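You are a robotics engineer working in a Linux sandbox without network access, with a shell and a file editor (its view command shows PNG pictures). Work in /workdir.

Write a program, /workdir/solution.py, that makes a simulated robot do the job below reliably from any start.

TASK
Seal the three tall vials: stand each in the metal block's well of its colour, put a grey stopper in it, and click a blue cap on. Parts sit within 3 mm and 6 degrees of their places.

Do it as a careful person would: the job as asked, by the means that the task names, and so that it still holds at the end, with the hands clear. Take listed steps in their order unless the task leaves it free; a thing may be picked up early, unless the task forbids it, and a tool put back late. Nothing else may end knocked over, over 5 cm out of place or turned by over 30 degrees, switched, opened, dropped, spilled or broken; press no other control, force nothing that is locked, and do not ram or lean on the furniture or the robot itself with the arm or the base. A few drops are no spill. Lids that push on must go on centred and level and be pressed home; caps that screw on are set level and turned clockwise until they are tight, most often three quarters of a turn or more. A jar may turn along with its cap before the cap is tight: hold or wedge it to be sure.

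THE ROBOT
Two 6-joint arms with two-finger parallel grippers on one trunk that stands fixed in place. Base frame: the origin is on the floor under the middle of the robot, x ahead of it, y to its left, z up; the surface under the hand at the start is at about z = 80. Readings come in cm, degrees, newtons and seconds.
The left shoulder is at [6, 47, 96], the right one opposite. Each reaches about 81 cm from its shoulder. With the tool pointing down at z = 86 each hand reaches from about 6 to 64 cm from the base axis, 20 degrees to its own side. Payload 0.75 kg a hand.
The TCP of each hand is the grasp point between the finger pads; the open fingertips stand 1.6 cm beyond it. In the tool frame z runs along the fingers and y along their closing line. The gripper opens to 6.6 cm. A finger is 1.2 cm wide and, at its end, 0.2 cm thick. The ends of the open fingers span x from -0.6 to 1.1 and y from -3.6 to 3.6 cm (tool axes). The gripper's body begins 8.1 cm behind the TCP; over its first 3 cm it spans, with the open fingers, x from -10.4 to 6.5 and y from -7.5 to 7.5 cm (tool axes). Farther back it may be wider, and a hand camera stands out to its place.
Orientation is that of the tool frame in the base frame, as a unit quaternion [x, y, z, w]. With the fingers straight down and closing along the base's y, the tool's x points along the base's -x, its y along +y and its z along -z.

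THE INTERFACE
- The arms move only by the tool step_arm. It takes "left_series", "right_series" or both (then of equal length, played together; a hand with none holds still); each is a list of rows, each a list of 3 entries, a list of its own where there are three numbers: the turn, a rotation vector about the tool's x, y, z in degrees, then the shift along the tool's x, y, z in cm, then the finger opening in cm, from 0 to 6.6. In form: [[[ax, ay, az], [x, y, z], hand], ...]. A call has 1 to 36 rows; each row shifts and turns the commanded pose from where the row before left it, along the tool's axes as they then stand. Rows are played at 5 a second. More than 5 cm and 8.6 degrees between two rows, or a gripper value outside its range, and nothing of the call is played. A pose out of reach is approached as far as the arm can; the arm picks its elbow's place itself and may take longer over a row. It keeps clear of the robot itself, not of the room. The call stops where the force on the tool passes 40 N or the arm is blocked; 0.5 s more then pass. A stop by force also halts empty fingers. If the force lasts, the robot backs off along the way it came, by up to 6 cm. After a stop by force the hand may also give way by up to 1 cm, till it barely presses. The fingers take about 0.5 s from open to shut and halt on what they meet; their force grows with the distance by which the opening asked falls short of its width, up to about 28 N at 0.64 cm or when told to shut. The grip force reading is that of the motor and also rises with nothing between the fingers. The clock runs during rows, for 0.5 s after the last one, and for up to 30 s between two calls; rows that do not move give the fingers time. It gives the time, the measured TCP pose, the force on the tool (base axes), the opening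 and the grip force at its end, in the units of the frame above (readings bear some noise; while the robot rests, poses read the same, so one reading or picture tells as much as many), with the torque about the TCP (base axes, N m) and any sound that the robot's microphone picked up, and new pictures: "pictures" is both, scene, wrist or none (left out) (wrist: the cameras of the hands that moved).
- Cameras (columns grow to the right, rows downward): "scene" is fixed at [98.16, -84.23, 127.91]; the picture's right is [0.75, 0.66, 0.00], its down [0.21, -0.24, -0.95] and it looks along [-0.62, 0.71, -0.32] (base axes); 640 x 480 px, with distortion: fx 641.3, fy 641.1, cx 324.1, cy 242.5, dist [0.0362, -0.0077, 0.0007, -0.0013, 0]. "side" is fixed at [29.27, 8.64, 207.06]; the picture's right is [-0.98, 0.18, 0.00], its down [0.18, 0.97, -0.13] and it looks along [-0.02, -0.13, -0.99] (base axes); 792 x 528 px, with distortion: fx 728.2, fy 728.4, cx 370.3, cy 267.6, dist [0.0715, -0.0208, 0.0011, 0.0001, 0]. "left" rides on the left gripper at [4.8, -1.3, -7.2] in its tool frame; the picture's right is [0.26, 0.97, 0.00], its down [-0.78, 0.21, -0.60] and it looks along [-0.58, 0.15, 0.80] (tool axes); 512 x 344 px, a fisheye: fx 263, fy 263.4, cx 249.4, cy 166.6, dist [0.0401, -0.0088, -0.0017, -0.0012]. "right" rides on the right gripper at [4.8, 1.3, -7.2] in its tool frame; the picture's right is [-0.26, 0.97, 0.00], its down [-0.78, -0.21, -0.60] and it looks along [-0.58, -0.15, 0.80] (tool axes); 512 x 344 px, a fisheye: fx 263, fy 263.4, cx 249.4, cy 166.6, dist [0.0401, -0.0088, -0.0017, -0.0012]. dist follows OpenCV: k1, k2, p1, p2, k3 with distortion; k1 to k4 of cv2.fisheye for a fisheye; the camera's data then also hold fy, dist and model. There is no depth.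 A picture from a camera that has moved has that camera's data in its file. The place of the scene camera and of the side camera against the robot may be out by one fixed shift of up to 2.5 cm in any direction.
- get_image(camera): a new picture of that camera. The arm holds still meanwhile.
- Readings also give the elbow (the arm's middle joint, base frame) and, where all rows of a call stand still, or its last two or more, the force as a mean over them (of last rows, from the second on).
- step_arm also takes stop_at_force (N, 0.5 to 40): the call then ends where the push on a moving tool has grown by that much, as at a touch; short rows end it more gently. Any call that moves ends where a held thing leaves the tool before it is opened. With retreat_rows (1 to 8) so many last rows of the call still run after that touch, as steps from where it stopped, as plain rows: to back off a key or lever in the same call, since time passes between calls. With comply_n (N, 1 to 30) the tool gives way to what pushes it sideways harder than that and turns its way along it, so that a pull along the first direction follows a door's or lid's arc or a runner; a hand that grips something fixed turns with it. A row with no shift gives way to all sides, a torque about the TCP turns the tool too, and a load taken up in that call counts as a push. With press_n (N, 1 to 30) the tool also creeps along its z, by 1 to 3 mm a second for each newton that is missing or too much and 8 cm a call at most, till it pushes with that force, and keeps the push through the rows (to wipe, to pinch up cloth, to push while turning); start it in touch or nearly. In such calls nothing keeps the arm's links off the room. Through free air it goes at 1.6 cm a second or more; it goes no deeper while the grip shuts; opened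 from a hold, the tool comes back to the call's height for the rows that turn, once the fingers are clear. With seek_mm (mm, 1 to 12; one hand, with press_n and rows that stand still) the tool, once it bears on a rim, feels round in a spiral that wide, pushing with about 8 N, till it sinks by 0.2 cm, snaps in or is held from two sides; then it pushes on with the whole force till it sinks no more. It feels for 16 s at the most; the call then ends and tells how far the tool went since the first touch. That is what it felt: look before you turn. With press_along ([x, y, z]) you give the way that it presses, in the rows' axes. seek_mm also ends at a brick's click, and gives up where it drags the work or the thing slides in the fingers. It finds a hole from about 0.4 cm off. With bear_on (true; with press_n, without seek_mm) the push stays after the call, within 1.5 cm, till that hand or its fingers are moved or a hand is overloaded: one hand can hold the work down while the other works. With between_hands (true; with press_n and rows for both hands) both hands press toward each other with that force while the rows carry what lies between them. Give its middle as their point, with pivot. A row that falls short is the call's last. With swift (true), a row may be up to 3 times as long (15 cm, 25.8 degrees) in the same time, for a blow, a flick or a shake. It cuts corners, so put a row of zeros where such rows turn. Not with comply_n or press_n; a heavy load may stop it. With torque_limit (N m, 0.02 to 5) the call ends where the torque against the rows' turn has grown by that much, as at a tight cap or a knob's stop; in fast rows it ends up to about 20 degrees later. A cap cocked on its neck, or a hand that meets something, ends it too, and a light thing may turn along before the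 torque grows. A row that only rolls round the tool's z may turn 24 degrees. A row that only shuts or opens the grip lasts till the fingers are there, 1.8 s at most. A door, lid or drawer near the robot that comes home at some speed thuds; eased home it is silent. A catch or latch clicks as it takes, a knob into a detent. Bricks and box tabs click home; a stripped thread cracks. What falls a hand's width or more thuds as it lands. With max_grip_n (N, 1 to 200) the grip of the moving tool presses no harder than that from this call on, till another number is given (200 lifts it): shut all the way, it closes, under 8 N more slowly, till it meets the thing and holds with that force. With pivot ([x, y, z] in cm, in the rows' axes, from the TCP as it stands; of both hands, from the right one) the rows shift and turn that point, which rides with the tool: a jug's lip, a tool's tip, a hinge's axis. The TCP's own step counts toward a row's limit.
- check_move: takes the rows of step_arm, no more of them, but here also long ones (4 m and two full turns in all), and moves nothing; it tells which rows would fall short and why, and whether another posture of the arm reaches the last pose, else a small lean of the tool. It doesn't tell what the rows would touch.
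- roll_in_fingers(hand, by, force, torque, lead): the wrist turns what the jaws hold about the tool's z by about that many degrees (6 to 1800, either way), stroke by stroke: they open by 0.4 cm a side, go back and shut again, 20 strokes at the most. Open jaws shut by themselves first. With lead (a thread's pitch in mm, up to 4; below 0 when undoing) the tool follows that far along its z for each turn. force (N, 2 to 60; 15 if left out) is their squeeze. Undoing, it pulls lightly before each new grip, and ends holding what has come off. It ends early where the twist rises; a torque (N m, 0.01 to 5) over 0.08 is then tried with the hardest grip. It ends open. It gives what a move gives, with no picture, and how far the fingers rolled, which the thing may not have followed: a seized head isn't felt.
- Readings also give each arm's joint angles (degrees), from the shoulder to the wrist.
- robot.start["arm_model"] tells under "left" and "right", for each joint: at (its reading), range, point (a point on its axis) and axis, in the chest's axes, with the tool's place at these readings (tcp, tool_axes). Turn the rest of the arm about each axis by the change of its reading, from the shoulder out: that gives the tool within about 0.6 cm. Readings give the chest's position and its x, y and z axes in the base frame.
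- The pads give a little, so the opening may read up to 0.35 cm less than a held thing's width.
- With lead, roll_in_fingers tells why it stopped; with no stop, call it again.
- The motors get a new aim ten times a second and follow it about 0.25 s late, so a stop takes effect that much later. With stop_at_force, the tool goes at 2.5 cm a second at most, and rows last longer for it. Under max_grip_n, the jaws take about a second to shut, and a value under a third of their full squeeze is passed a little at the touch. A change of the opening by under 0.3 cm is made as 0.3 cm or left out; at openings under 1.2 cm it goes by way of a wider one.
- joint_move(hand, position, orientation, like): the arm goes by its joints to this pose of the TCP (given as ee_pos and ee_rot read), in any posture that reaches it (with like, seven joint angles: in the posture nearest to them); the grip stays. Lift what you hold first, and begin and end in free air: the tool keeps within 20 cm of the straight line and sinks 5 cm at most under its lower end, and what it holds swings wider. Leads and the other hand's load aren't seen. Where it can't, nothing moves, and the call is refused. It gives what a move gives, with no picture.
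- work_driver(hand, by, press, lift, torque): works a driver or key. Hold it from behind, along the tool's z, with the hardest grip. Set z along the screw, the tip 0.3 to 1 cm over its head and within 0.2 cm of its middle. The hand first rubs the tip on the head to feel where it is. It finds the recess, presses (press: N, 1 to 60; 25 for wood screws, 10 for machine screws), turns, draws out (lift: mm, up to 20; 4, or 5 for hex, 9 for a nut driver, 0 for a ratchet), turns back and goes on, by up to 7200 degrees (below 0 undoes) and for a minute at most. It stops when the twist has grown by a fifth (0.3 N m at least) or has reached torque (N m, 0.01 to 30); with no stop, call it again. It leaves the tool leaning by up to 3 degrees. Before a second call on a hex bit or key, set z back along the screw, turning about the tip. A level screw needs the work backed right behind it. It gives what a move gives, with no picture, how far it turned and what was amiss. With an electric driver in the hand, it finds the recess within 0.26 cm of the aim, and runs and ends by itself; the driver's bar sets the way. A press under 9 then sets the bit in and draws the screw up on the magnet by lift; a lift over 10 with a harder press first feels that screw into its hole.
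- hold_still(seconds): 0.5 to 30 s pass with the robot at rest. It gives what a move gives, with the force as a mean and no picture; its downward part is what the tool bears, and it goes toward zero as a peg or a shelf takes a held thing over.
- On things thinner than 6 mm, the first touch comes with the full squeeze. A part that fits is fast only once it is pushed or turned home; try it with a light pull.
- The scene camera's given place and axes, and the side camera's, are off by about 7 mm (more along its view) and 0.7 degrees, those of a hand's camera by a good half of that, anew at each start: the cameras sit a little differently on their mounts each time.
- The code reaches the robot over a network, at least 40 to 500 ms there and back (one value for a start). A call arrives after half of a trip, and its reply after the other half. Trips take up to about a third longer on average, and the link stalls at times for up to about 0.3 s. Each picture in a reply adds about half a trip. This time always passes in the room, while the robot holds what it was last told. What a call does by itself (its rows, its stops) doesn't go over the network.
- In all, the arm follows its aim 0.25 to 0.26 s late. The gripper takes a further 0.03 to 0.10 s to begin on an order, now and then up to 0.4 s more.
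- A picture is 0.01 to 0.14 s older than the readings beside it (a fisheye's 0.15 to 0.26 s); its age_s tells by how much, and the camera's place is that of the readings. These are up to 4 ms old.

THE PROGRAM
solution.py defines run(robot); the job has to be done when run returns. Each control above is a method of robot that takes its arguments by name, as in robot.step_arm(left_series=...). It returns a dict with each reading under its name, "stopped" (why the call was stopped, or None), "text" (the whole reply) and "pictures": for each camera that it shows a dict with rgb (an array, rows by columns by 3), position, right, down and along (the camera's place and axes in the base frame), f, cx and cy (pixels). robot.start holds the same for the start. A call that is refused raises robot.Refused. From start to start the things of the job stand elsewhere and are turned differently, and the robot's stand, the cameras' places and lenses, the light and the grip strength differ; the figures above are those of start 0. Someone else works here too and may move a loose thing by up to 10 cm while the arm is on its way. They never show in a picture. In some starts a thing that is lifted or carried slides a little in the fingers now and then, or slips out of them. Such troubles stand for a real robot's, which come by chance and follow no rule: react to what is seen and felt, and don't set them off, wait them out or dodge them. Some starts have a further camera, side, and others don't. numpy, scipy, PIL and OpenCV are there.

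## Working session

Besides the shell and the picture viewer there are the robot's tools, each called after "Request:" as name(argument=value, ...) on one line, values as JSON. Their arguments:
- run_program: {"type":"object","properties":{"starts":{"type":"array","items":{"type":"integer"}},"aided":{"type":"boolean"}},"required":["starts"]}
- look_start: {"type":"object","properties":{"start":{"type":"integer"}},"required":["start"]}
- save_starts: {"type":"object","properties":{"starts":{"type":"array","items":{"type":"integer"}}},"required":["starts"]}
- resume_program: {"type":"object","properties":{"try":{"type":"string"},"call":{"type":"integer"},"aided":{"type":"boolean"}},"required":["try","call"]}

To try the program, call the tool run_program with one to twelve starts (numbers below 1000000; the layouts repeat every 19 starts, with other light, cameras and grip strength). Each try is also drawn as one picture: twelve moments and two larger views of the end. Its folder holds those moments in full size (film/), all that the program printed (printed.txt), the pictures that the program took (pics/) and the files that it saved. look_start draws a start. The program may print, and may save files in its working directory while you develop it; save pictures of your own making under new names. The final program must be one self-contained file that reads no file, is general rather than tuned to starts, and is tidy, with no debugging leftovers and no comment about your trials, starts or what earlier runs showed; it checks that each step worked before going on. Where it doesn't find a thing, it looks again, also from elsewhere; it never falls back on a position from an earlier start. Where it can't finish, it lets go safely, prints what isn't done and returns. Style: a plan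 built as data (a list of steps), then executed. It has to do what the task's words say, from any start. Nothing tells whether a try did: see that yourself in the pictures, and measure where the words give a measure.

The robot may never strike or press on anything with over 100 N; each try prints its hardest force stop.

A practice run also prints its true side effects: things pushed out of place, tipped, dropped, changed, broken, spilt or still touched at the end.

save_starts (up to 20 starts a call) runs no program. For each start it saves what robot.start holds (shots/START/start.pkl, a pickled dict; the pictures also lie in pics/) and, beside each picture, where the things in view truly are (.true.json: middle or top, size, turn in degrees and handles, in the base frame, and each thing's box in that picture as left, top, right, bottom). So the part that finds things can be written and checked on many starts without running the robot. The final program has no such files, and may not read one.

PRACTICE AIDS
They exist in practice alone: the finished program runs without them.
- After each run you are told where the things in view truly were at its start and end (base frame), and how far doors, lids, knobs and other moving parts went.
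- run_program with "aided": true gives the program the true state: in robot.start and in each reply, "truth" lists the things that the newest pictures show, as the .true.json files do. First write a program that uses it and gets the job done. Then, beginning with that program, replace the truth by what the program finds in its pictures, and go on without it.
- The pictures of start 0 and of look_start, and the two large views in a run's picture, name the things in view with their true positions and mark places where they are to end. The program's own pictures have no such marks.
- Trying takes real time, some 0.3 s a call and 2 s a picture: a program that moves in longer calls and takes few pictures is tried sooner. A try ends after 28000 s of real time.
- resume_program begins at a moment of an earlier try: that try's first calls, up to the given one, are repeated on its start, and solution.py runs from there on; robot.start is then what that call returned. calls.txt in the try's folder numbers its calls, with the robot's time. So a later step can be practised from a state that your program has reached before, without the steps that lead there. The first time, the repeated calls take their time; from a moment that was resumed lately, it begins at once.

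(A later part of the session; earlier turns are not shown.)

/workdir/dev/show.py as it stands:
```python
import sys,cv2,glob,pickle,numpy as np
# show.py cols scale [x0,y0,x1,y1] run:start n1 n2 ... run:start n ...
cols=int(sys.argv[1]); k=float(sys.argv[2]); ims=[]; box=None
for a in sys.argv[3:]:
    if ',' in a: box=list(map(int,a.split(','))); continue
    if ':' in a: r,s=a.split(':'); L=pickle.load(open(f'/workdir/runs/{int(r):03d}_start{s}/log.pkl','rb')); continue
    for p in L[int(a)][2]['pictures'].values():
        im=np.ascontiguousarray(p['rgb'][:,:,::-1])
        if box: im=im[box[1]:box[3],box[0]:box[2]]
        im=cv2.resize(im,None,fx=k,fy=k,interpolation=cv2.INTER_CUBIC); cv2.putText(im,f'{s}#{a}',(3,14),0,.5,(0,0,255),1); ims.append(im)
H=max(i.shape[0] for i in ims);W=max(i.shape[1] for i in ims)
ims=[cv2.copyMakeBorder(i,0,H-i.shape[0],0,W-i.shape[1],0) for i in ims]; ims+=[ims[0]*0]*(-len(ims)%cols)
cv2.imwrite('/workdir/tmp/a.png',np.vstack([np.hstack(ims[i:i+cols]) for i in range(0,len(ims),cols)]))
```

```bash
cd /workdir && awk '/^#185 /,/^#232 /' runs/017_start12/log.txt | cut -c1-210; grep -n '^==' runs/017_start12/log.txt | cut -c1-150
```

```text
#185 step l 2  [48.52, 1.92, 90.72] F [5.2, -5.9, 0.5] w 1.7 32.9 t 306.6   
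#186 step l 2  [48.5, 1.92, 90.72] F [-6.3, 4.8, -1.1] w 1.7 33.0 t 307.6   
#187 step l 2  [48.53, 1.93, 90.77] F [-12.8, 10.9, -1.2] w 1.7 33.4 t 308.7   
#188 step l 2  [48.65, 1.87, 90.63] F [-12.9, 12.1, -1.4] w 1.7 33.3 t 309.7   
#189 step l 2  [48.56, 2.01, 90.67] F [-9.6, 7.6, -3.0] w 1.7 33.2 t 310.7   
  settled [-0.15  0.09 -0.23]
#190 step l 2  [48.86, 1.87, 90.37] F [-13.8, 9.8, -0.9] w 1.7 33.1 t 311.7   
#191 step l 2  [48.93, 1.82, 90.36] F [8.0, -6.5, 2.1] w 1.7 32.8 t 312.7   
#192 step l 2  [48.89, 1.87, 90.26] F [13.2, -12.1, 3.5] w 1.7 32.8 t 313.7   
#193 step l 2  [48.84, 1.89, 90.26] F [13.3, -10.7, 3.3] w 1.7 32.7 t 314.7   
#194 step l 2  [48.83, 1.9, 90.26] F [11.9, -10.7, 4.7] w 1.7 33.2 t 315.8   
#195 step l 2  [48.77, 1.93, 90.25] F [12.7, -10.3, 4.0] w 1.7 33.2 t 316.8   
#196 step l 2  [48.73, 1.92, 90.24] F [12.2, -9.2, 4.9] w 1.7 32.8 t 317.8   
#197 step l 2  [48.74, 1.89, 90.23] F [10.5, -9.6, 4.6] w 1.7 33.1 t 318.8   
  lowered [ 0.11 -0.06  0.22] 4.6
= let_go at [49.47  1.64 89.33]
#198 step l 3  [48.45, 1.88, 90.09] F [3.2, -2.0, 2.3] w 3.42 0.0 t 320.2   
#199 step l 3  [48.17, 1.89, 91.09] F [-6.8, 7.1, -2.9] w 3.42 0.1 t 321.4   
#200 step l 2  [48.25, 1.8, 91.71] F [-9.0, 8.7, -2.3] w 3.42 0.1 t 322.5   
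#201 step l 2 P [48.27, 1.78, 91.76] F [-9.4, 7.9, -3.4] w 3.42 0.2 t 323.5   
#202 step l 2  [48.26, 1.71, 93.01] F [-8.0, 7.2, -2.3] w 3.42 0.0 t 324.6   
!!! TROUBLE the stopper isn't seen in its place
=== bring stopper green
== take stopper grey [28.03 -4.39 81.17] left lean 25 twist 0 cost 0.8
= overlook left lean 25 twist 0 cost 0.8
#203 step l 9  [25.78, 1.2, 93.16] F [5.0, -9.7, -0.9] w 3.42 0.1 t 328.1   
#204 step l 2 P [25.78, 1.24, 93.15] F [5.2, -9.6, -1.3] w 3.42 0.1 t 329.1   
  fix stopper [28.03 -4.33 81.19] fit-fix [-0.04  0.09  0.13] 1.00 1.00 0.09 fix-true (array([0.73, 0.07, 0.02]), 0)
#205 step l 2  [27.95, -3.84, 93.72] F [-3.9, 9.7, -1.0] w 3.42 0.0 t 330.5   
#206 step l 8  [27.52, -3.73, 83.96] F [1.1, -1.1, 2.9] w 3.42 0.1 t 332.7   
#207 step l 2 P [27.51, -3.72, 83.93] F [0.3, -1.0, 3.0] w 3.42 0.0 t 333.8   
  fix stopper [28.04 -4.32 81.21] fit-fix [0.   0.   0.01] 1.00 1.00 0.14 fix-true (array([0.74, 0.08, 0.04]), 0)
#208 step l 2  [27.35, -3.87, 83.14] F [1.4, 0.8, 3.0] w 3.42 0.1 t 334.9   
#209 step l 2 P [27.34, -3.87, 83.11] F [1.4, 0.2, 3.7] w 3.42 0.1 t 335.9   
  fix stopper [28.04 -4.33 81.21] fit-fix [-0.   -0.01  0.01] 1.00 1.00 0.14 fix-true (array([0.74, 0.07, 0.04]), 0)
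#210 step l 2  [27.27, -3.8, 82.57] F [-2.0, 4.6, 2.7] w 3.42 0.1 t 337.1   
#211 step l 2  [27.28, -3.85, 81.86] F [-3.6, 8.1, 2.4] w 3.42 0.0 t 338.1   
  lowered [-0.13 -0.02 -0.26] 2.4
#212 step l 2  [27.27, -3.68, 81.86] F [-2.1, 3.8, -3.0] w 3.42 0.0 t 339.1   
#213 step l 2  [27.47, -3.96, 82.3] F [-3.6, 5.2, -1.8] w 3.42 0.0 t 340.1   
#214 step l 2  [27.51, -3.75, 82.03] F [3.1, -9.4, -2.4] w 3.42 0.1 t 341.1   
  settled [ 0.09  0.09 -0.1 ]
#215 step l 3  [27.53, -3.73, 82.04] F [2.4, -8.4, 0.3] w 1.7 32.8 t 342.5   
#216 step l 2 P [27.53, -3.72, 82.04] F [2.7, -8.6, -0.7] w 1.7 33.1 t 343.5   
  load stopper [ 0.36 -0.    1.21] seen [0.26 0.   1.19] at [28.17 -4.26 81.22] axis [-0.01 -0.    1.  ] w 1.7 at-true (array([ 0.67,  0.14, -0.05]), 0)
#217 step l 5  [27.58, -3.67, 85.19] F [0.7, -1.4, -4.5] w 1.7 32.9 t 345.3   
#218 step l 7  [27.73, -3.94, 93.38] F [-0.5, -0.9, -5.1] w 1.7 32.7 t 347.3   
== insert green
= overlook left lean 25 twist -34 cost 1.6
#219 step l 10  [51.25, 7.59, 93.45] F [-12.6, 9.4, -1.4] w 1.7 32.7 t 350.0   
#220 step l 2 P [51.25, 7.55, 93.47] F [-12.8, 8.8, -2.8] w 1.7 32.5 t 351.0   
  load stopper [0.41 0.   1.42] seen [0.31 0.01 1.4 ] at [52.02  7.1  92.64] axis [0.01 0.02 1.  ] w 1.7 at-true (array([ 0.82,  0.1 , -0.03]), 1)
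  fix ring [49.34  1.65 82.83] fit-fix [0.   0.04 0.07] 0.63 0.63 0.13 fix-true (array([ 0.74, -0.05,  0.03]), 0)
  fix vial [49.32  1.63 82.84] fit-fix [-0.01 -0.09 -0.07] 0.84 0.84 0.42 fix-true (array([ 0.82, -0.07,  0.04]), 0)
#221 step l 3  [48.43, 2.07, 93.35] F [-12.4, 12.5, -2.0] w 1.7 33.1 t 352.5   
#222 step l 3  [48.74, 1.81, 92.07] F [0.4, -1.1, 3.3] w 1.7 33.2 t 353.7   
#223 step l 2 P [48.74, 1.82, 92.03] F [1.2, -1.8, 3.2] w 1.7 33.0 t 354.7   
  load stopper [0.41 0.   1.42] seen [0.31 0.01 1.4 ] at [49.48  1.33 91.2 ] axis [-0.01  0.02  1.  ] w 1.7 at-true (array([ 0.78,  0.03, -0.07]), 1)
  fix ring [49.33  1.66 82.88] fit-fix [-0.01  0.05  0.09] 0.32 0.58 0.08 fix-true (array([ 0.73, -0.04,  0.08]), 0)
  fix vial [49.32  1.65 82.88] fit-fix [-0.05  0.11  0.22] 0.68 0.68 0.30 fix-true (array([ 0.82, -0.05,  0.08]), 0)
#224 step l 2  [48.71, 1.85, 91.59] F [10.3, -10.4, 5.6] w 1.7 32.8 t 355.9   
#225 step l 2 P [48.66, 1.92, 91.53] F [7.7, -8.2, 4.1] w 1.7 33.1 t 356.9   
  load stopper [0.41 0.   1.42] seen [0.31 0.01 1.4 ] at [49.41  1.43 90.7 ] axis [-0.    0.02  1.  ] w 1.7 at-true (array([0.71, 0.03, 0.03]), 1)
  fix ring [49.31  1.69 82.91] fit-fix [-0.04  0.1   0.07] 0.38 0.63 0.08 fix-true (array([ 0.71, -0.01,  0.11]), 0)
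  fix vial [49.29  1.7  82.9 ] fit-fix [-0.11  0.11  0.07] 0.67 0.67 0.29 fix-true (array([ 0.89, -0.1 , -0.  ]), 2)
#226 step l 2  [48.39, 2.21, 90.86] F [10.7, -11.7, 4.3] w 1.7 32.6 t 358.1   
#227 step l 2  [48.46, 2.19, 90.85] F [10.2, -10.0, 6.7] w 1.7 32.9 t 359.1   
  settled [-0.05 -0.03  0.07]
#228 step l 2  [48.44, 2.2, 90.84] F [7.9, -7.9, 9.1] w 1.7 33.3 t 360.1   
  lowered [-0.04 -0.03  0.95] 9.1
!!! TROUBLE the stopper doesn't go in
#229 step l 4  [48.18, 2.56, 93.17] F [-6.9, 6.9, -3.4] w 1.7 33.0 t 361.6   
=== bring stopper green
== insert green
= overlook left lean 25 twist -34 cost 1.6
#230 step l 2  [51.45, 7.54, 92.21] F [11.8, -8.8, -1.2] w 1.7 33.3 t 362.6   
#231 step l 2 P [51.37, 7.54, 92.24] F [10.5, -7.9, -0.9] w 1.7 33.3 t 363.6   
  load stopper [0.41 0.   1.42] seen [0.31 0.01 1.4 ] at [52.14  7.1  91.4 ] axis [0.02 0.01 1.  ] w 1.7 at-true (array([0.74, 0.1 , 0.03]), 1)
  fix ring [49.31  1.67 82.85] fit-fix [0.   0.07 0.1 ] 0.58 0.58 0.16 fix-true (array([ 0.71, -0.03,  0.05]), 0)
  fix vial [49.31  1.65 82.86] fit-fix [ 0.   -0.13 -0.1 ] 0.88 0.88 0.48 fix-true (array([ 0.71, -0.05,  0.06]), 0)
#232 step l 3  [48.58, 2.16, 93.51] F [-11.9, 11.9, -2.7] w 1.7 32.7 t 365.2   
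83:=== bring vial green
84:== take vial green [33.86 -0.22 84.7 ] left lean 25 twist 0 cost 0.8
107:== insert green
140:=== bring vial red
141:== take vial red [33.67 -6.2  84.7 ] right lean 18 twist 0 cost 0.4
162:== insert red
190:=== bring vial yellow
191:== take vial yellow [43.73 15.35 84.7 ] left lean 18 twist 0 cost 0.4
215:== insert yellow
246:=== bring stopper green
247:== take stopper grey [ 28.82 -12.52  81.17] left lean 25 twist 0 cost 0.8
271:== insert green
313:=== bring stopper green
314:== take stopper grey [28.03 -4.39 81.17] left lean 25 twist 0 cost 0.8
338:== insert green
363:=== bring stopper green
364:== insert green
394:=== bring stopper green
395:== insert green
422:=== bring stopper green
423:== insert green
```

```bash
cd /workdir && sed -n '84,139p;271,312p' runs/017_start12/log.txt | cut -c1-200; python3 dev/show.py 3 1.2 17:12 176 179 181 201 220 225
```

```text
== take vial green [33.86 -0.22 84.7 ] left lean 25 twist 0 cost 0.8
= overlook left lean 25 twist 0 cost 0.8
#57 step r 9  [17.62, -50.22, 103.78] F [2.6, 0.3, 2.9] w 6.59 0.1 t 118.7   
#58 step l 24  [30.25, 5.8, 96.99] F [-3.2, 7.6, -0.8] w 3.81 0.1 t 124.2   
#59 step l 2 P [30.3, 5.74, 96.97] F [-3.8, 7.7, -0.6] w 3.81 0.1 t 125.2   
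  fix vial [33.85 -0.2  84.7 ] fit-fix [ 0.01 -0.01 -0.02] 0.88 0.88 0.32 fix-true (array([ 0.75, -0.  ,  0.05]), 0)
#60 step l 3  [33.15, 0.48, 96.81] F [-6.1, 8.4, -2.6] w 3.81 0.1 t 127.0   
#61 step l 6  [33.58, -0.25, 90.55] F [0.0, -2.0, 3.4] w 3.81 0.1 t 128.8   
#62 step l 2 P [33.58, -0.24, 90.52] F [0.7, -1.1, 3.7] w 3.81 0.1 t 129.8   
  fix vial [33.86 -0.21 84.71] fit-fix [-0.04  0.06  0.12] 0.86 0.86 0.38 fix-true (array([ 0.76, -0.01,  0.06]), 0)
#63 step l 6  [33.48, 0.15, 86.24] F [1.6, -1.7, 3.1] w 3.81 0.0 t 131.7   
#64 step l 2 P [33.47, 0.16, 86.2] F [0.3, -0.5, 3.8] w 3.81 0.0 t 132.7   
  fix vial [33.86 -0.2  84.75] fit-fix [ 0.02 -0.02 -0.01] 0.66 0.66 0.26 fix-true (array([0.76, 0.  , 0.1 ]), 0)
#65 step l 2  [33.42, 0.19, 85.59] F [1.0, -0.5, 3.3] w 3.81 0.1 t 133.8   
  lowered [ 0.15  0.09 -0.01] 3.3
#66 step l 2  [33.18, 0.25, 85.26] F [-3.9, 9.0, 0.2] w 3.81 0.1 t 134.9   
#67 step l 2  [33.26, 0.09, 85.59] F [-4.5, 8.6, 1.1] w 3.81 0.1 t 135.9   
  settled [-0.03 -0.01 -0.02]
#68 step l 3  [33.26, 0.07, 85.6] F [-3.6, 7.3, 0.5] w 2.11 32.7 t 137.3   
#69 step l 2 P [33.25, 0.05, 85.6] F [-2.3, 6.3, 1.3] w 2.11 32.6 t 138.3   
  load vial [0.57 0.   1.14] seen [ 0.76 -0.03  0.76] at [33.81 -0.24 84.75] axis [-0. -0.  1.] w 2.11 at-true (array([ 0.81,  0.06, -0.  ]), 0)
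#70 step l 6  [33.28, 0.01, 88.55] F [0.0, 0.1, -5.2] w 2.11 33.0 t 140.2   
#71 step l 7  [33.28, -0.21, 97.01] F [-0.8, -1.3, -5.4] w 2.11 32.9 t 142.2   
== insert green
= overlook left lean 25 twist 0 cost 2.0
#72 step l 6  [46.47, 10.07, 96.45] F [6.1, -7.1, 1.5] w 2.11 32.9 t 144.2   
#73 step l 2 P [46.44, 10.05, 96.35] F [7.7, -7.4, 1.4] w 2.11 33.5 t 145.2   
  load vial [0.57 0.   1.14] seen [ 0.76 -0.03  0.76] at [46.98  9.84 95.53] axis [ 0.01 -0.    1.  ] w 2.11 at-true (array([0.78, 0.04, 0.08]), 1)
  fix ring [49.34  1.69 82.81] fit-fix [-0.01  0.02  0.03] 1.00 1.00 0.07 fix-true (array([ 0.74, -0.01,  0.01]), 0)
#74 step l 3  [48.74, 2.21, 96.94] F [-10.7, 12.0, -2.2] w 2.11 33.1 t 146.9   
#75 step l 7  [49.04, 1.62, 89.78] F [1.1, -0.3, 2.4] w 2.11 32.7 t 148.9   
#76 step l 2 P [49.03, 1.62, 89.74] F [1.7, -1.3, 3.6] w 2.11 32.8 t 149.9   
  load vial [0.57 0.   1.14] seen [ 0.76 -0.03  0.76] at [49.61  1.44 88.92] axis [-0.01  0.01  1.  ] w 2.11 at-true (array([0.71, 0.04, 0.07]), 1)
  fix ring [49.3   1.76 82.88] fit-fix [-0.03  0.03  0.07] 0.46 1.00 0.09 fix-true (array([0.7 , 0.06, 0.08]), 0)
#77 step l 2  [48.76, 1.84, 89.07] F [5.2, -4.6, 1.2] w 2.11 32.8 t 151.0   
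#78 step l 2 P [48.75, 1.84, 89.06] F [6.8, -4.8, 0.2] w 2.11 33.0 t 152.1   
  load vial [0.57 0.   1.14] seen [ 0.76 -0.03  0.76] at [49.32  1.66 88.23] axis [ 0. -0.  1.] w 2.11 at-true (array([ 0.72, -0.04,  0.08]), 0)
  fix ring [49.29  1.76 82.91] fit-fix [-0.02  0.01  0.06] 0.74 1.00 0.09 fix-true (array([0.69, 0.06, 0.11]), 0)
#79 step l 2  [48.6, 1.97, 88.61] F [6.6, -7.1, 0.1] w 2.11 33.3 t 153.2   
#80 step l 2  [48.54, 2.05, 88.56] F [-4.4, 4.5, -1.3] w 2.11 32.4 t 154.2   
#81 step l 2  [48.65, 1.93, 88.73] F [-9.8, 10.7, -1.1] w 2.11 32.8 t 155.2   
  settled [-0.08  0.02 -0.06]
#82 step l 2  [48.72, 1.82, 88.5] F [3.4, -3.9, 2.3] w 2.11 33.0 t 156.3   
#83 step l 2  [48.7, 1.87, 88.32] F [2.3, -5.0, 2.7] w 2.11 32.9 t 157.3   
#84 step l 2  [48.7, 1.95, 87.96] F [2.7, -3.3, 2.7] w 2.11 32.9 t 158.3   
#85 step l 2  [48.64, 2.01, 87.42] F [2.5, -2.4, 3.1] w 2.11 33.0 t 159.3   
#86 step l 2  [48.63, 2.01, 86.61] F [1.5, -1.0, 3.2] w 2.11 32.7 t 160.3   
#87 step l 2  [48.77, 1.86, 86.5] F [0.6, -1.0, 10.0] w 2.11 33.0 t 161.3   
  lowered [ 0.21 -0.14  0.53] 10.0
= let_go at [49.41  1.7  85.68]
#88 step l 3  [48.66, 2.0, 85.63] F [0.8, -0.1, 3.0] w 3.81 0.1 t 162.8   
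#89 step l 4  [48.44, 2.27, 86.02] F [-3.9, 3.0, -3.3] w 3.81 0.1 t 164.2   
#90 step l 4  [48.67, 2.04, 88.07] F [0.4, -0.4, -5.7] w 3.81 0.1 t 165.6   
#91 step l 2 P [48.66, 2.02, 88.15] F [1.4, -2.1, -4.5] w 3.81 0.0 t 166.6   
#92 step l 5  [48.78, 1.84, 91.66] F [0.1, 0.7, -4.6] w 3.81 0.0 t 168.3   
#93 step l 3  [48.67, 1.83, 93.21] F [-0.6, -1.5, -4.9] w 3.81 0.0 t 169.6   
== insert green
= overlook left lean 25 twist -34 cost 1.6
#176 step l 11  [51.25, 7.29, 92.23] F [14.3, -11.1, -0.2] w 1.7 33.3 t 296.4   
#177 step l 2 P [51.21, 7.26, 92.22] F [14.6, -10.5, 0.1] w 1.7 32.9 t 297.4   
  load stopper [0.65 0.   1.38] seen [0.4  0.01 1.22] at [51.92  7.04 91.31] axis [ 0.02 -0.    1.  ] w 1.7 at-true (array([ 0.72,  0.14, -0.16]), 0)
  fix ring [49.35  1.66 82.83] fit-fix [0.   0.04 0.06] 0.62 0.62 0.20 fix-true (array([ 0.75, -0.04,  0.03]), 0)
  fix vial [49.36  1.62 82.85] fit-fix [ 0.01 -0.17 -0.11] 0.75 0.75 0.40 fix-true (array([ 0.76, -0.08,  0.05]), 0)
#178 step l 3  [48.44, 2.16, 93.32] F [-5.1, 5.9, 0.5] w 1.7 32.7 t 299.0   
#179 step l 3  [48.89, 1.86, 91.82] F [-0.7, 1.7, 2.0] w 1.7 33.0 t 300.2   
#180 step l 2 P [48.88, 1.86, 91.79] F [-0.6, 0.8, 2.5] w 1.7 33.0 t 301.2   
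  load stopper [0.65 0.   1.38] seen [0.4  0.01 1.22] at [49.56  1.6  90.89] axis [-0.    0.01  1.  ] w 1.7 at-true (array([ 0.76,  0.1 , -0.18]), 1)
  fix ring [49.35  1.66 82.89] fit-fix [-0.03  0.06  0.09] 0.38 0.67 0.24 fix-true (array([ 0.75, -0.04,  0.09]), 0)
  fix vial [49.37  1.64 82.9 ] fit-fix [-0.01  0.08  0.21] 0.68 0.68 0.31 fix-true (array([ 0.77, -0.06,  0.1 ]), 0)
#181 step l 2  [48.76, 1.97, 91.17] F [5.2, -4.5, 2.4] w 1.7 33.0 t 302.4   
#182 step l 2 P [48.74, 1.96, 91.15] F [5.1, -5.1, 1.5] w 1.7 33.6 t 303.4   
  load stopper [0.65 0.   1.38] seen [0.4  0.01 1.22] at [49.43  1.7  90.24] axis [0.   0.01 1.  ] w 1.7 at-true (array([ 0.73,  0.1 , -0.13]), 1)
  fix ring [49.36  1.67 82.93] fit-fix [-0.03  0.08  0.07] 0.44 0.68 0.16 fix-true (array([ 0.76, -0.03,  0.13]), 0)
  fix vial [49.37  1.67 82.94] fit-fix [0.   0.05 0.13] 0.71 0.71 0.35 fix-true (array([ 0.77, -0.03,  0.14]), 0)
#183 step l 2  [48.81, 1.91, 91.09] F [2.7, -2.2, 3.2] w 1.7 33.0 t 304.6   
#184 step l 2  [48.61, 1.85, 90.9] F [6.3, -5.4, 1.6] w 1.7 33.0 t 305.6   
#185 step l 2  [48.52, 1.92, 90.72] F [5.2, -5.9, 0.5] w 1.7 32.9 t 306.6   
#186 step l 2  [48.5, 1.92, 90.72] F [-6.3, 4.8, -1.1] w 1.7 33.0 t 307.6   
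#187 step l 2  [48.53, 1.93, 90.77] F [-12.8, 10.9, -1.2] w 1.7 33.4 t 308.7   
#188 step l 2  [48.65, 1.87, 90.63] F [-12.9, 12.1, -1.4] w 1.7 33.3 t 309.7   
#189 step l 2  [48.56, 2.01, 90.67] F [-9.6, 7.6, -3.0] w 1.7 33.2 t 310.7   
  settled [-0.15  0.09 -0.23]
#190 step l 2  [48.86, 1.87, 90.37] F [-13.8, 9.8, -0.9] w 1.7 33.1 t 311.7   
#191 step l 2  [48.93, 1.82, 90.36] F [8.0, -6.5, 2.1] w 1.7 32.8 t 312.7   
#192 step l 2  [48.89, 1.87, 90.26] F [13.2, -12.1, 3.5] w 1.7 32.8 t 313.7   
#193 step l 2  [48.84, 1.89, 90.26] F [13.3, -10.7, 3.3] w 1.7 32.7 t 314.7   
#194 step l 2  [48.83, 1.9, 90.26] F [11.9, -10.7, 4.7] w 1.7 33.2 t 315.8   
#195 step l 2  [48.77, 1.93, 90.25] F [12.7, -10.3, 4.0] w 1.7 33.2 t 316.8   
#196 step l 2  [48.73, 1.92, 90.24] F [12.2, -9.2, 4.9] w 1.7 32.8 t 317.8   
#197 step l 2  [48.74, 1.89, 90.23] F [10.5, -9.6, 4.6] w 1.7 33.1 t 318.8   
  lowered [ 0.11 -0.06  0.22] 4.6
= let_go at [49.47  1.64 89.33]
#198 step l 3  [48.45, 1.88, 90.09] F [3.2, -2.0, 2.3] w 3.42 0.0 t 320.2   
#199 step l 3  [48.17, 1.89, 91.09] F [-6.8, 7.1, -2.9] w 3.42 0.1 t 321.4   
#200 step l 2  [48.25, 1.8, 91.71] F [-9.0, 8.7, -2.3] w 3.42 0.1 t 322.5   
#201 step l 2 P [48.27, 1.78, 91.76] F [-9.4, 7.9, -3.4] w 3.42 0.2 t 323.5   
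#202 step l 2  [48.26, 1.71, 93.01] F [-8.0, 7.2, -2.3] w 3.42 0.0 t 324.6   
!!! TROUBLE the stopper isn't seen in its place
```

View /workdir/tmp/a.png

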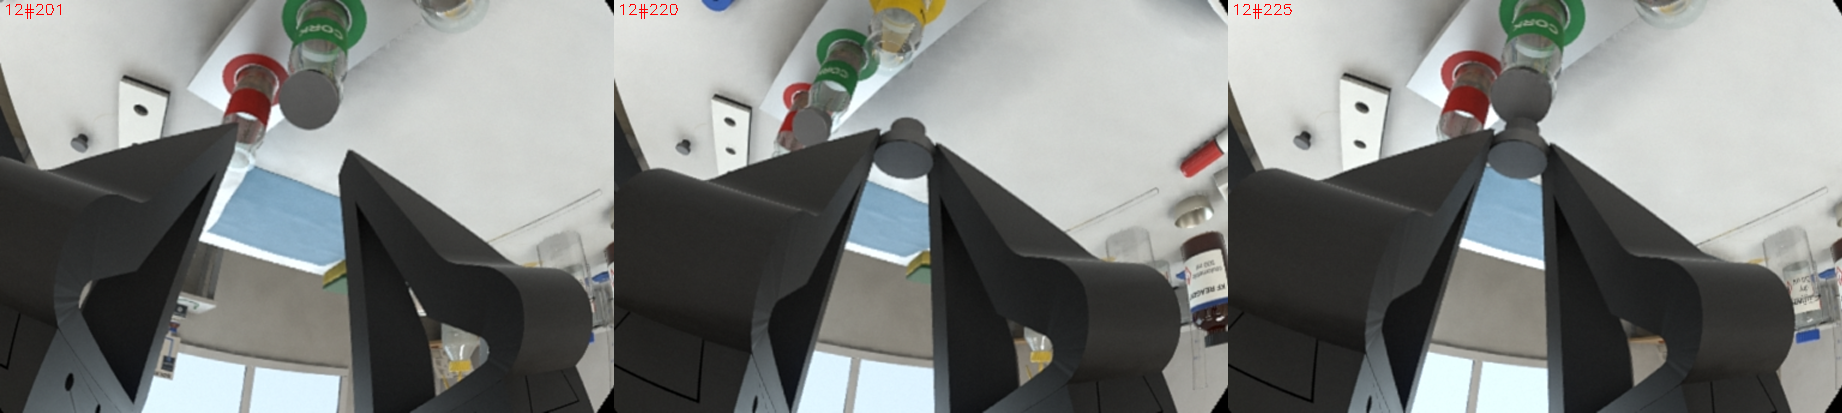

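```bash
cd /workdir && sed -n '246,270p' runs/017_start12/log.txt | cut -c1-200; python3 dev/show.py 3 2 130,30,400,260 17:12 172 177 180 182 201 220; cp tmp/a.png tmp/b.png
```

```text
=== bring stopper green
== take stopper grey [ 28.82 -12.52  81.17] left lean 25 twist 0 cost 0.8
= overlook left lean 25 twist 0 cost 0.8
#160 step l 10  [26.44, -6.54, 92.27] F [4.4, -13.5, -0.3] w 3.46 0.2 t 273.9   
#161 step l 2 P [26.46, -6.55, 92.25] F [4.9, -13.4, -0.3] w 3.46 0.1 t 274.9   
  fix stopper [ 28.8  -12.49  81.18] fit-fix [-0.01  0.03  0.04] 1.00 1.00 0.19 fix-true (array([0.7 , 0.01, 0.01]), 0)
#162 step l 2  [28.36, -11.77, 93.38] F [-5.4, 14.2, -1.2] w 3.46 0.1 t 276.3   
#163 step l 8  [28.64, -12.25, 84.05] F [0.2, -2.3, 2.5] w 3.46 0.1 t 278.5   
#164 step l 2 P [28.65, -12.24, 84.0] F [-0.4, -2.3, 2.7] w 3.46 0.1 t 279.5   
  fix stopper [ 28.82 -12.47  81.2 ] fit-fix [0.   0.01 0.01] 1.00 1.00 0.12 fix-true (array([0.72, 0.03, 0.03]), 0)
#165 step l 2  [28.62, -11.8, 83.11] F [3.7, -5.5, 1.0] w 3.46 0.0 t 280.7   
#166 step l 2 P [28.61, -11.79, 83.08] F [2.2, -5.3, 1.0] w 3.46 0.2 t 281.7   
  fix stopper [ 28.83 -12.46  81.19] fit-fix [ 0.01  0.02 -0.  ] 1.00 1.00 0.15 fix-true (array([0.73, 0.04, 0.02]), 0)
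#167 step l 2  [28.42, -11.97, 82.65] F [1.1, -2.7, 3.6] w 3.46 0.1 t 282.8   
#168 step l 2  [28.29, -11.81, 82.1] F [1.3, -3.1, 3.3] w 3.46 0.2 t 283.9   
  lowered [0.03 0.14 0.02] 3.3
#169 step l 2  [28.19, -11.71, 81.58] F [-2.0, 8.0, 3.2] w 3.46 0.1 t 284.9   
#170 step l 2  [28.18, -11.91, 81.73] F [-3.6, 14.3, 2.0] w 3.46 0.0 t 285.9   
#171 step l 2  [28.17, -12.02, 82.01] F [-4.0, 12.1, 0.9] w 3.46 0.1 t 286.9   
  settled [-0.11 -0.07 -0.07]
#172 step l 3  [28.26, -12.12, 82.28] F [-5.6, 13.8, 0.8] w 1.7 33.0 t 288.3   
#173 step l 2 P [28.27, -12.13, 82.28] F [-5.5, 14.0, 1.2] w 1.7 33.4 t 289.3   
  load stopper [0.65 0.   1.38] seen [0.4  0.01 1.22] at [ 28.76 -12.51  81.19] axis [-0.01 -0.    1.  ] w 1.7 at-true (array([ 0.76,  0.19, -0.28]), 1)
#174 step l 6  [28.24, -11.97, 84.62] F [0.0, 0.3, -5.1] w 1.7 33.0 t 291.3   
#175 step l 8  [28.42, -12.57, 94.31] F [-3.9, 5.6, -4.9] w 1.7 32.8 t 293.5   
```

```bash
cd /workdir; awk '/^#338 /,/^#392 /' runs/017_start8/log.txt | cut -c1-190
```

```text
#338 step l 2 P [42.8, 10.92, 91.89] F [-0.3, 0.4, -1.3] w 4.06 0.2 t 546.2   
#339 step l 2  [42.74, 11.02, 92.54] F [0.7, 0.4, -4.7] w 4.06 0.1 t 547.5   
=== bring cap yellow
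== take cap blue [27.03 -2.89 80.71] left lean 0 twist 0 cost 0.0
= overlook left lean 0 twist 0 cost 0.0
#340 step l 8  [27.32, -3.06, 93.13] F [-6.7, 13.7, -2.5] w 4.06 0.0 t 550.4   
#341 step l 2 P [27.3, -3.09, 93.16] F [-5.6, 13.9, -1.4] w 4.06 0.1 t 551.5   
  fix cap [27.12 -2.91 80.61] fit-fix [ 0.11 -0.11 -0.64] 0.94 0.94 0.44 fix-true (array([ 0.02, -0.41, -0.09]), 0)
#342 step l 1  [27.42, -3.42, 93.06] F [-5.3, 14.5, -2.0] w 4.06 0.1 t 552.7   
#343 step l 8  [27.76, -3.23, 84.1] F [-0.3, 0.2, 2.4] w 4.06 0.2 t 555.1   
#344 step l 2 P [27.77, -3.22, 84.06] F [0.2, -0.8, 2.6] w 4.06 0.0 t 556.2   
  fix cap [27.07 -2.89 80.7 ] fit-fix [-0.03  0.03  0.08] 0.92 0.92 0.19 fix-true (array([-0.03, -0.39,  0.  ]), 0)
#345 step l 3  [27.69, -3.02, 82.45] F [1.0, -1.4, 3.6] w 4.06 0.0 t 557.7   
#346 step l 2 P [27.67, -3.01, 82.42] F [0.7, -0.6, 2.0] w 4.06 0.1 t 558.9   
  fix cap [27.06 -2.88 80.75] fit-fix [-0.02  0.02  0.06] 0.88 0.88 0.24 fix-true (array([-0.04, -0.38,  0.05]), 0)
#347 step l 2  [27.51, -2.97, 81.91] F [-4.6, 13.6, 5.4] w 4.04 0.2 t 560.2   
  lowered [ 0.03  0.44 -0.1 ] 5.4
#348 step l 2  [27.51, -3.22, 81.91] F [-4.3, 14.7, 4.3] w 4.03 0.1 t 561.3   
#349 step l 2  [27.5, -3.34, 81.91] F [-4.4, 14.5, 3.6] w 4.04 0.1 t 562.5   
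  settled [ 0.02  0.07 -0.11]
#350 step l 3  [27.17, -3.61, 81.89] F [-4.9, 12.9, 3.1] w 2.44 27.7 t 564.0   
#351 step l 2 P [27.17, -3.62, 81.89] F [-4.0, 11.8, 2.5] w 2.44 28.0 t 565.1   
!!! TROUBLE the cap isn't seen in the fingers
#352 step l 6  [27.01, -3.86, 84.57] F [0.7, -0.5, -4.8] w 2.44 29.0 t 567.2   
#353 step l 7  [27.07, -3.91, 93.55] F [0.4, -1.3, -4.2] w 2.44 27.6 t 569.5   
=== bring cap yellow
== insert yellow
= overlook left lean 0 twist -10 cost 0.0
#354 step l 12  [41.97, 21.99, 92.75] F [7.6, -6.9, 0.0] w 2.44 28.3 t 572.7   
#355 step l 2 P [41.92, 22.01, 92.73] F [8.3, -6.7, -0.6] w 2.44 27.8 t 573.8   
  load cap [0.42 0.   1.05] seen [0.75 0.01 0.98] at [41.2  22.07 91.67] axis [-0.   -0.01  1.  ] w 2.44 at-true (array([ 0.2 , -0.63, -0.13]), 2)
  fix ring [40.8  16.43 82.8 ] fit-fix [-0.    0.02  0.05] 0.36 1.00 0.06 fix-true (array([-0.05, -0.38,  0.  ]), 0)
#356 step l 2  [41.24, 16.17, 93.28] F [-6.7, 7.0, -1.3] w 2.44 27.9 t 575.3   
#357 step l 3  [41.45, 16.23, 92.23] F [-0.1, -1.7, 3.3] w 2.44 28.2 t 576.6   
#358 step l 2 P [41.45, 16.24, 92.21] F [-0.1, -1.1, 2.9] w 2.44 27.6 t 577.8   
  load cap [0.42 0.   1.05] seen [0.75 0.01 0.98] at [40.78 16.4  91.13] axis [-0.02  0.01  1.  ] w 2.44 at-true (array([ 0.18, -0.6 , -0.17]), 3)
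  fix ring [40.77 16.42 82.81] fit-fix [-0.03 -0.    0.06] 0.73 0.94 0.17 fix-true (array([-0.08, -0.39,  0.01]), 0)
  fix vial [40.78 16.42 82.82] fit-fix [-0.    0.01  0.1 ] 0.67 0.67 0.31 fix-true (array([-0.12, -0.28,  0.02]), 0)
#359 step l 2  [41.52, 16.44, 91.35] F [0.3, -1.8, 3.2] w 2.44 28.0 t 579.1   
#360 step l 2 P [41.54, 16.44, 91.25] F [0.4, -0.7, 2.3] w 2.44 28.3 t 580.2   
  load cap [0.42 0.   1.05] seen [0.75 0.01 0.98] at [40.88 16.62 90.17] axis [-0.02  0.01  1.  ] w 2.44 at-true (array([ 0.18, -0.58, -0.13]), 3)
  fix ring [40.78 16.42 82.84] fit-fix [-0.02 -0.01  0.06] 0.70 0.94 0.12 fix-true (array([-0.08, -0.39,  0.04]), 0)
  fix vial [40.78 16.41 82.84] fit-fix [ 0.05 -0.02 -0.06] 0.72 0.72 0.29 fix-true (array([-0.12, -0.29,  0.04]), 0)
#361 step l 2  [41.38, 16.47, 90.93] F [-6.4, 6.8, -1.8] w 2.44 27.8 t 581.6   
#362 step l 2  [41.49, 16.25, 90.91] F [-7.3, 6.5, -1.0] w 2.44 27.7 t 582.7   
#363 step l 2  [41.51, 16.07, 91.24] F [-5.6, 7.4, -1.1] w 2.44 28.3 t 583.9   
#364 step l 2  [41.48, 16.12, 91.11] F [4.1, -5.4, 2.3] w 2.44 28.2 t 585.0   
  settled [ 0.02 -0.11  0.04]
#365 step l 2  [41.53, 16.16, 90.84] F [1.9, -3.4, 0.8] w 2.44 27.6 t 586.1   
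#366 step l 2  [41.52, 16.24, 90.5] F [2.2, -1.8, 2.5] w 2.44 28.8 t 587.3   
#367 step l 2  [41.56, 16.06, 90.44] F [5.2, -5.0, 8.5] w 2.44 28.0 t 588.4   
  lowered [ 0.15 -0.16  1.31] 8.5
!!! TROUBLE the cap doesn't go in
#368 step l 4  [41.33, 16.19, 92.83] F [1.0, -0.5, -4.7] w 2.44 27.7 t 590.0   
=== bring cap yellow
== insert yellow
= overlook left lean 0 twist -10 cost 0.0
#369 step l 3  [42.05, 21.96, 92.67] F [8.0, -6.5, -0.1] w 2.44 28.0 t 591.3   
#370 step l 2 P [42.0, 21.99, 92.64] F [8.0, -6.7, -0.8] w 2.44 28.5 t 592.5   
  load cap [0.42 0.   1.05] seen [0.75 0.01 0.98] at [41.29 22.05 91.58] axis [-0.   -0.01  1.  ] w 2.44 at-true (array([ 0.19, -0.65, -0.12]), 2)
  fix ring [40.78 16.43 82.8 ] fit-fix [-0.01  0.04  0.11] 0.38 1.00 0.08 fix-true (array([-0.07, -0.38,  0.  ]), 0)
#371 step l 2  [41.32, 16.14, 93.23] F [-6.8, 6.0, -1.7] w 2.44 27.6 t 593.9   
#372 step l 3  [41.55, 16.22, 92.08] F [-0.4, -1.5, 3.3] w 2.44 27.9 t 595.2   
#373 step l 2 P [41.55, 16.23, 92.04] F [0.8, 0.0, 2.0] w 2.44 28.3 t 596.4   
  load cap [0.42 0.   1.05] seen [0.75 0.01 0.98] at [40.88 16.39 90.96] axis [-0.02  0.01  1.  ] w 2.44 at-true (array([ 0.18, -0.61, -0.14]), 4)
  fix ring [40.77 16.43 82.82] fit-fix [-0.02  0.    0.06] 0.73 0.92 0.18 fix-true (array([-0.08, -0.38,  0.02]), 0)
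  fix vial [40.77 16.43 82.83] fit-fix [-0.01  0.01  0.05] 0.72 0.72 0.31 fix-true (array([-0.03, -0.37,  0.03]), 0)
#374 step l 2  [41.47, 16.28, 91.25] F [1.8, -0.2, 2.8] w 2.44 28.2 t 597.7   
#375 step l 2 P [41.46, 16.28, 91.21] F [0.0, -0.3, 3.0] w 2.44 27.9 t 598.9   
  load cap [0.42 0.   1.05] seen [0.75 0.01 0.98] at [40.8  16.45 90.13] axis [-0.02  0.01  1.  ] w 2.44 at-true (array([ 0.2 , -0.65, -0.17]), 4)
  fix ring [40.77 16.43 82.84] fit-fix [-0.02 -0.    0.03] 0.72 0.97 0.11 fix-true (array([-0.09, -0.38,  0.04]), 0)
  fix vial [40.77 16.44 82.84] fit-fix [0.01 0.01 0.01] 0.75 0.75 0.31 fix-true (array([-0.03, -0.36,  0.04]), 0)
#376 step l 2  [41.4, 16.3, 90.93] F [0.6, -1.1, 3.0] w 2.44 28.3 t 600.2   
  settled [-0.01  0.04 -0.13]
#377 step l 2  [41.38, 16.31, 90.49] F [-0.3, 1.1, 3.9] w 2.44 28.1 t 601.4   
#378 step l 2  [41.56, 16.13, 90.46] F [-0.2, 0.9, 7.5] w 2.44 28.3 t 602.5   
#379 step l 2  [41.47, 16.2, 90.18] F [4.2, -2.5, 8.9] w 2.44 28.3 t 603.6   
#380 step l 2  [41.53, 16.2, 90.02] F [2.8, -1.0, 10.7] w 2.42 28.2 t 604.8   
#381 step l 2  [41.57, 16.18, 89.83] F [3.7, -2.9, 11.7] w 2.41 28.1 t 605.9   
#382 step l 2  [41.56, 16.21, 89.76] F [4.6, -3.1, 15.5] w 2.4 27.6 t 607.0   
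  lowered [ 0.22 -0.02  0.62] 15.5
  press from [40.95 16.43 88.66]
#383 step l 4  [41.54, 16.21, 89.74] F [4.8, -2.8, 18.0] w 2.4 27.9 t 608.6   
  cmd [40.98 16.38 88.59] 18.0
#384 step l 4  [41.4, 16.28, 89.34] F [0.9, 0.8, 17.3] w 2.42 27.4 t 610.1   
  cmd [40.81 16.46 88.19] 17.3
#385 step l 4  [41.38, 16.29, 89.27] F [4.1, -2.6, 11.2] w 2.39 28.2 t 611.6   
  cmd [40.8  16.47 88.12] 11.2
  pressed [40.76 16.51 88.18] 
= let_go at [40.76 16.51 88.18]
#386 step l 3  [41.04, 16.47, 88.55] F [1.0, 0.2, 2.9] w 4.09 0.1 t 613.2   
#387 step l 3  [40.68, 16.83, 89.07] F [-0.2, -0.7, -4.2] w 4.09 0.0 t 614.5   
#388 step l 4  [41.35, 16.21, 91.69] F [-0.2, -1.2, -5.1] w 4.09 0.0 t 616.1   
#389 step l 2 P [41.37, 16.18, 91.75] F [0.4, -0.9, -4.8] w 4.09 0.1 t 617.2   
#390 step l 2  [41.41, 16.19, 93.14] F [-0.1, -0.8, -4.8] w 4.09 0.0 t 618.5   
#391 step l 14  [18.49, 51.71, 103.77] F [2.8, -0.7, 3.4] w 4.09 0.1 t 622.1   
```

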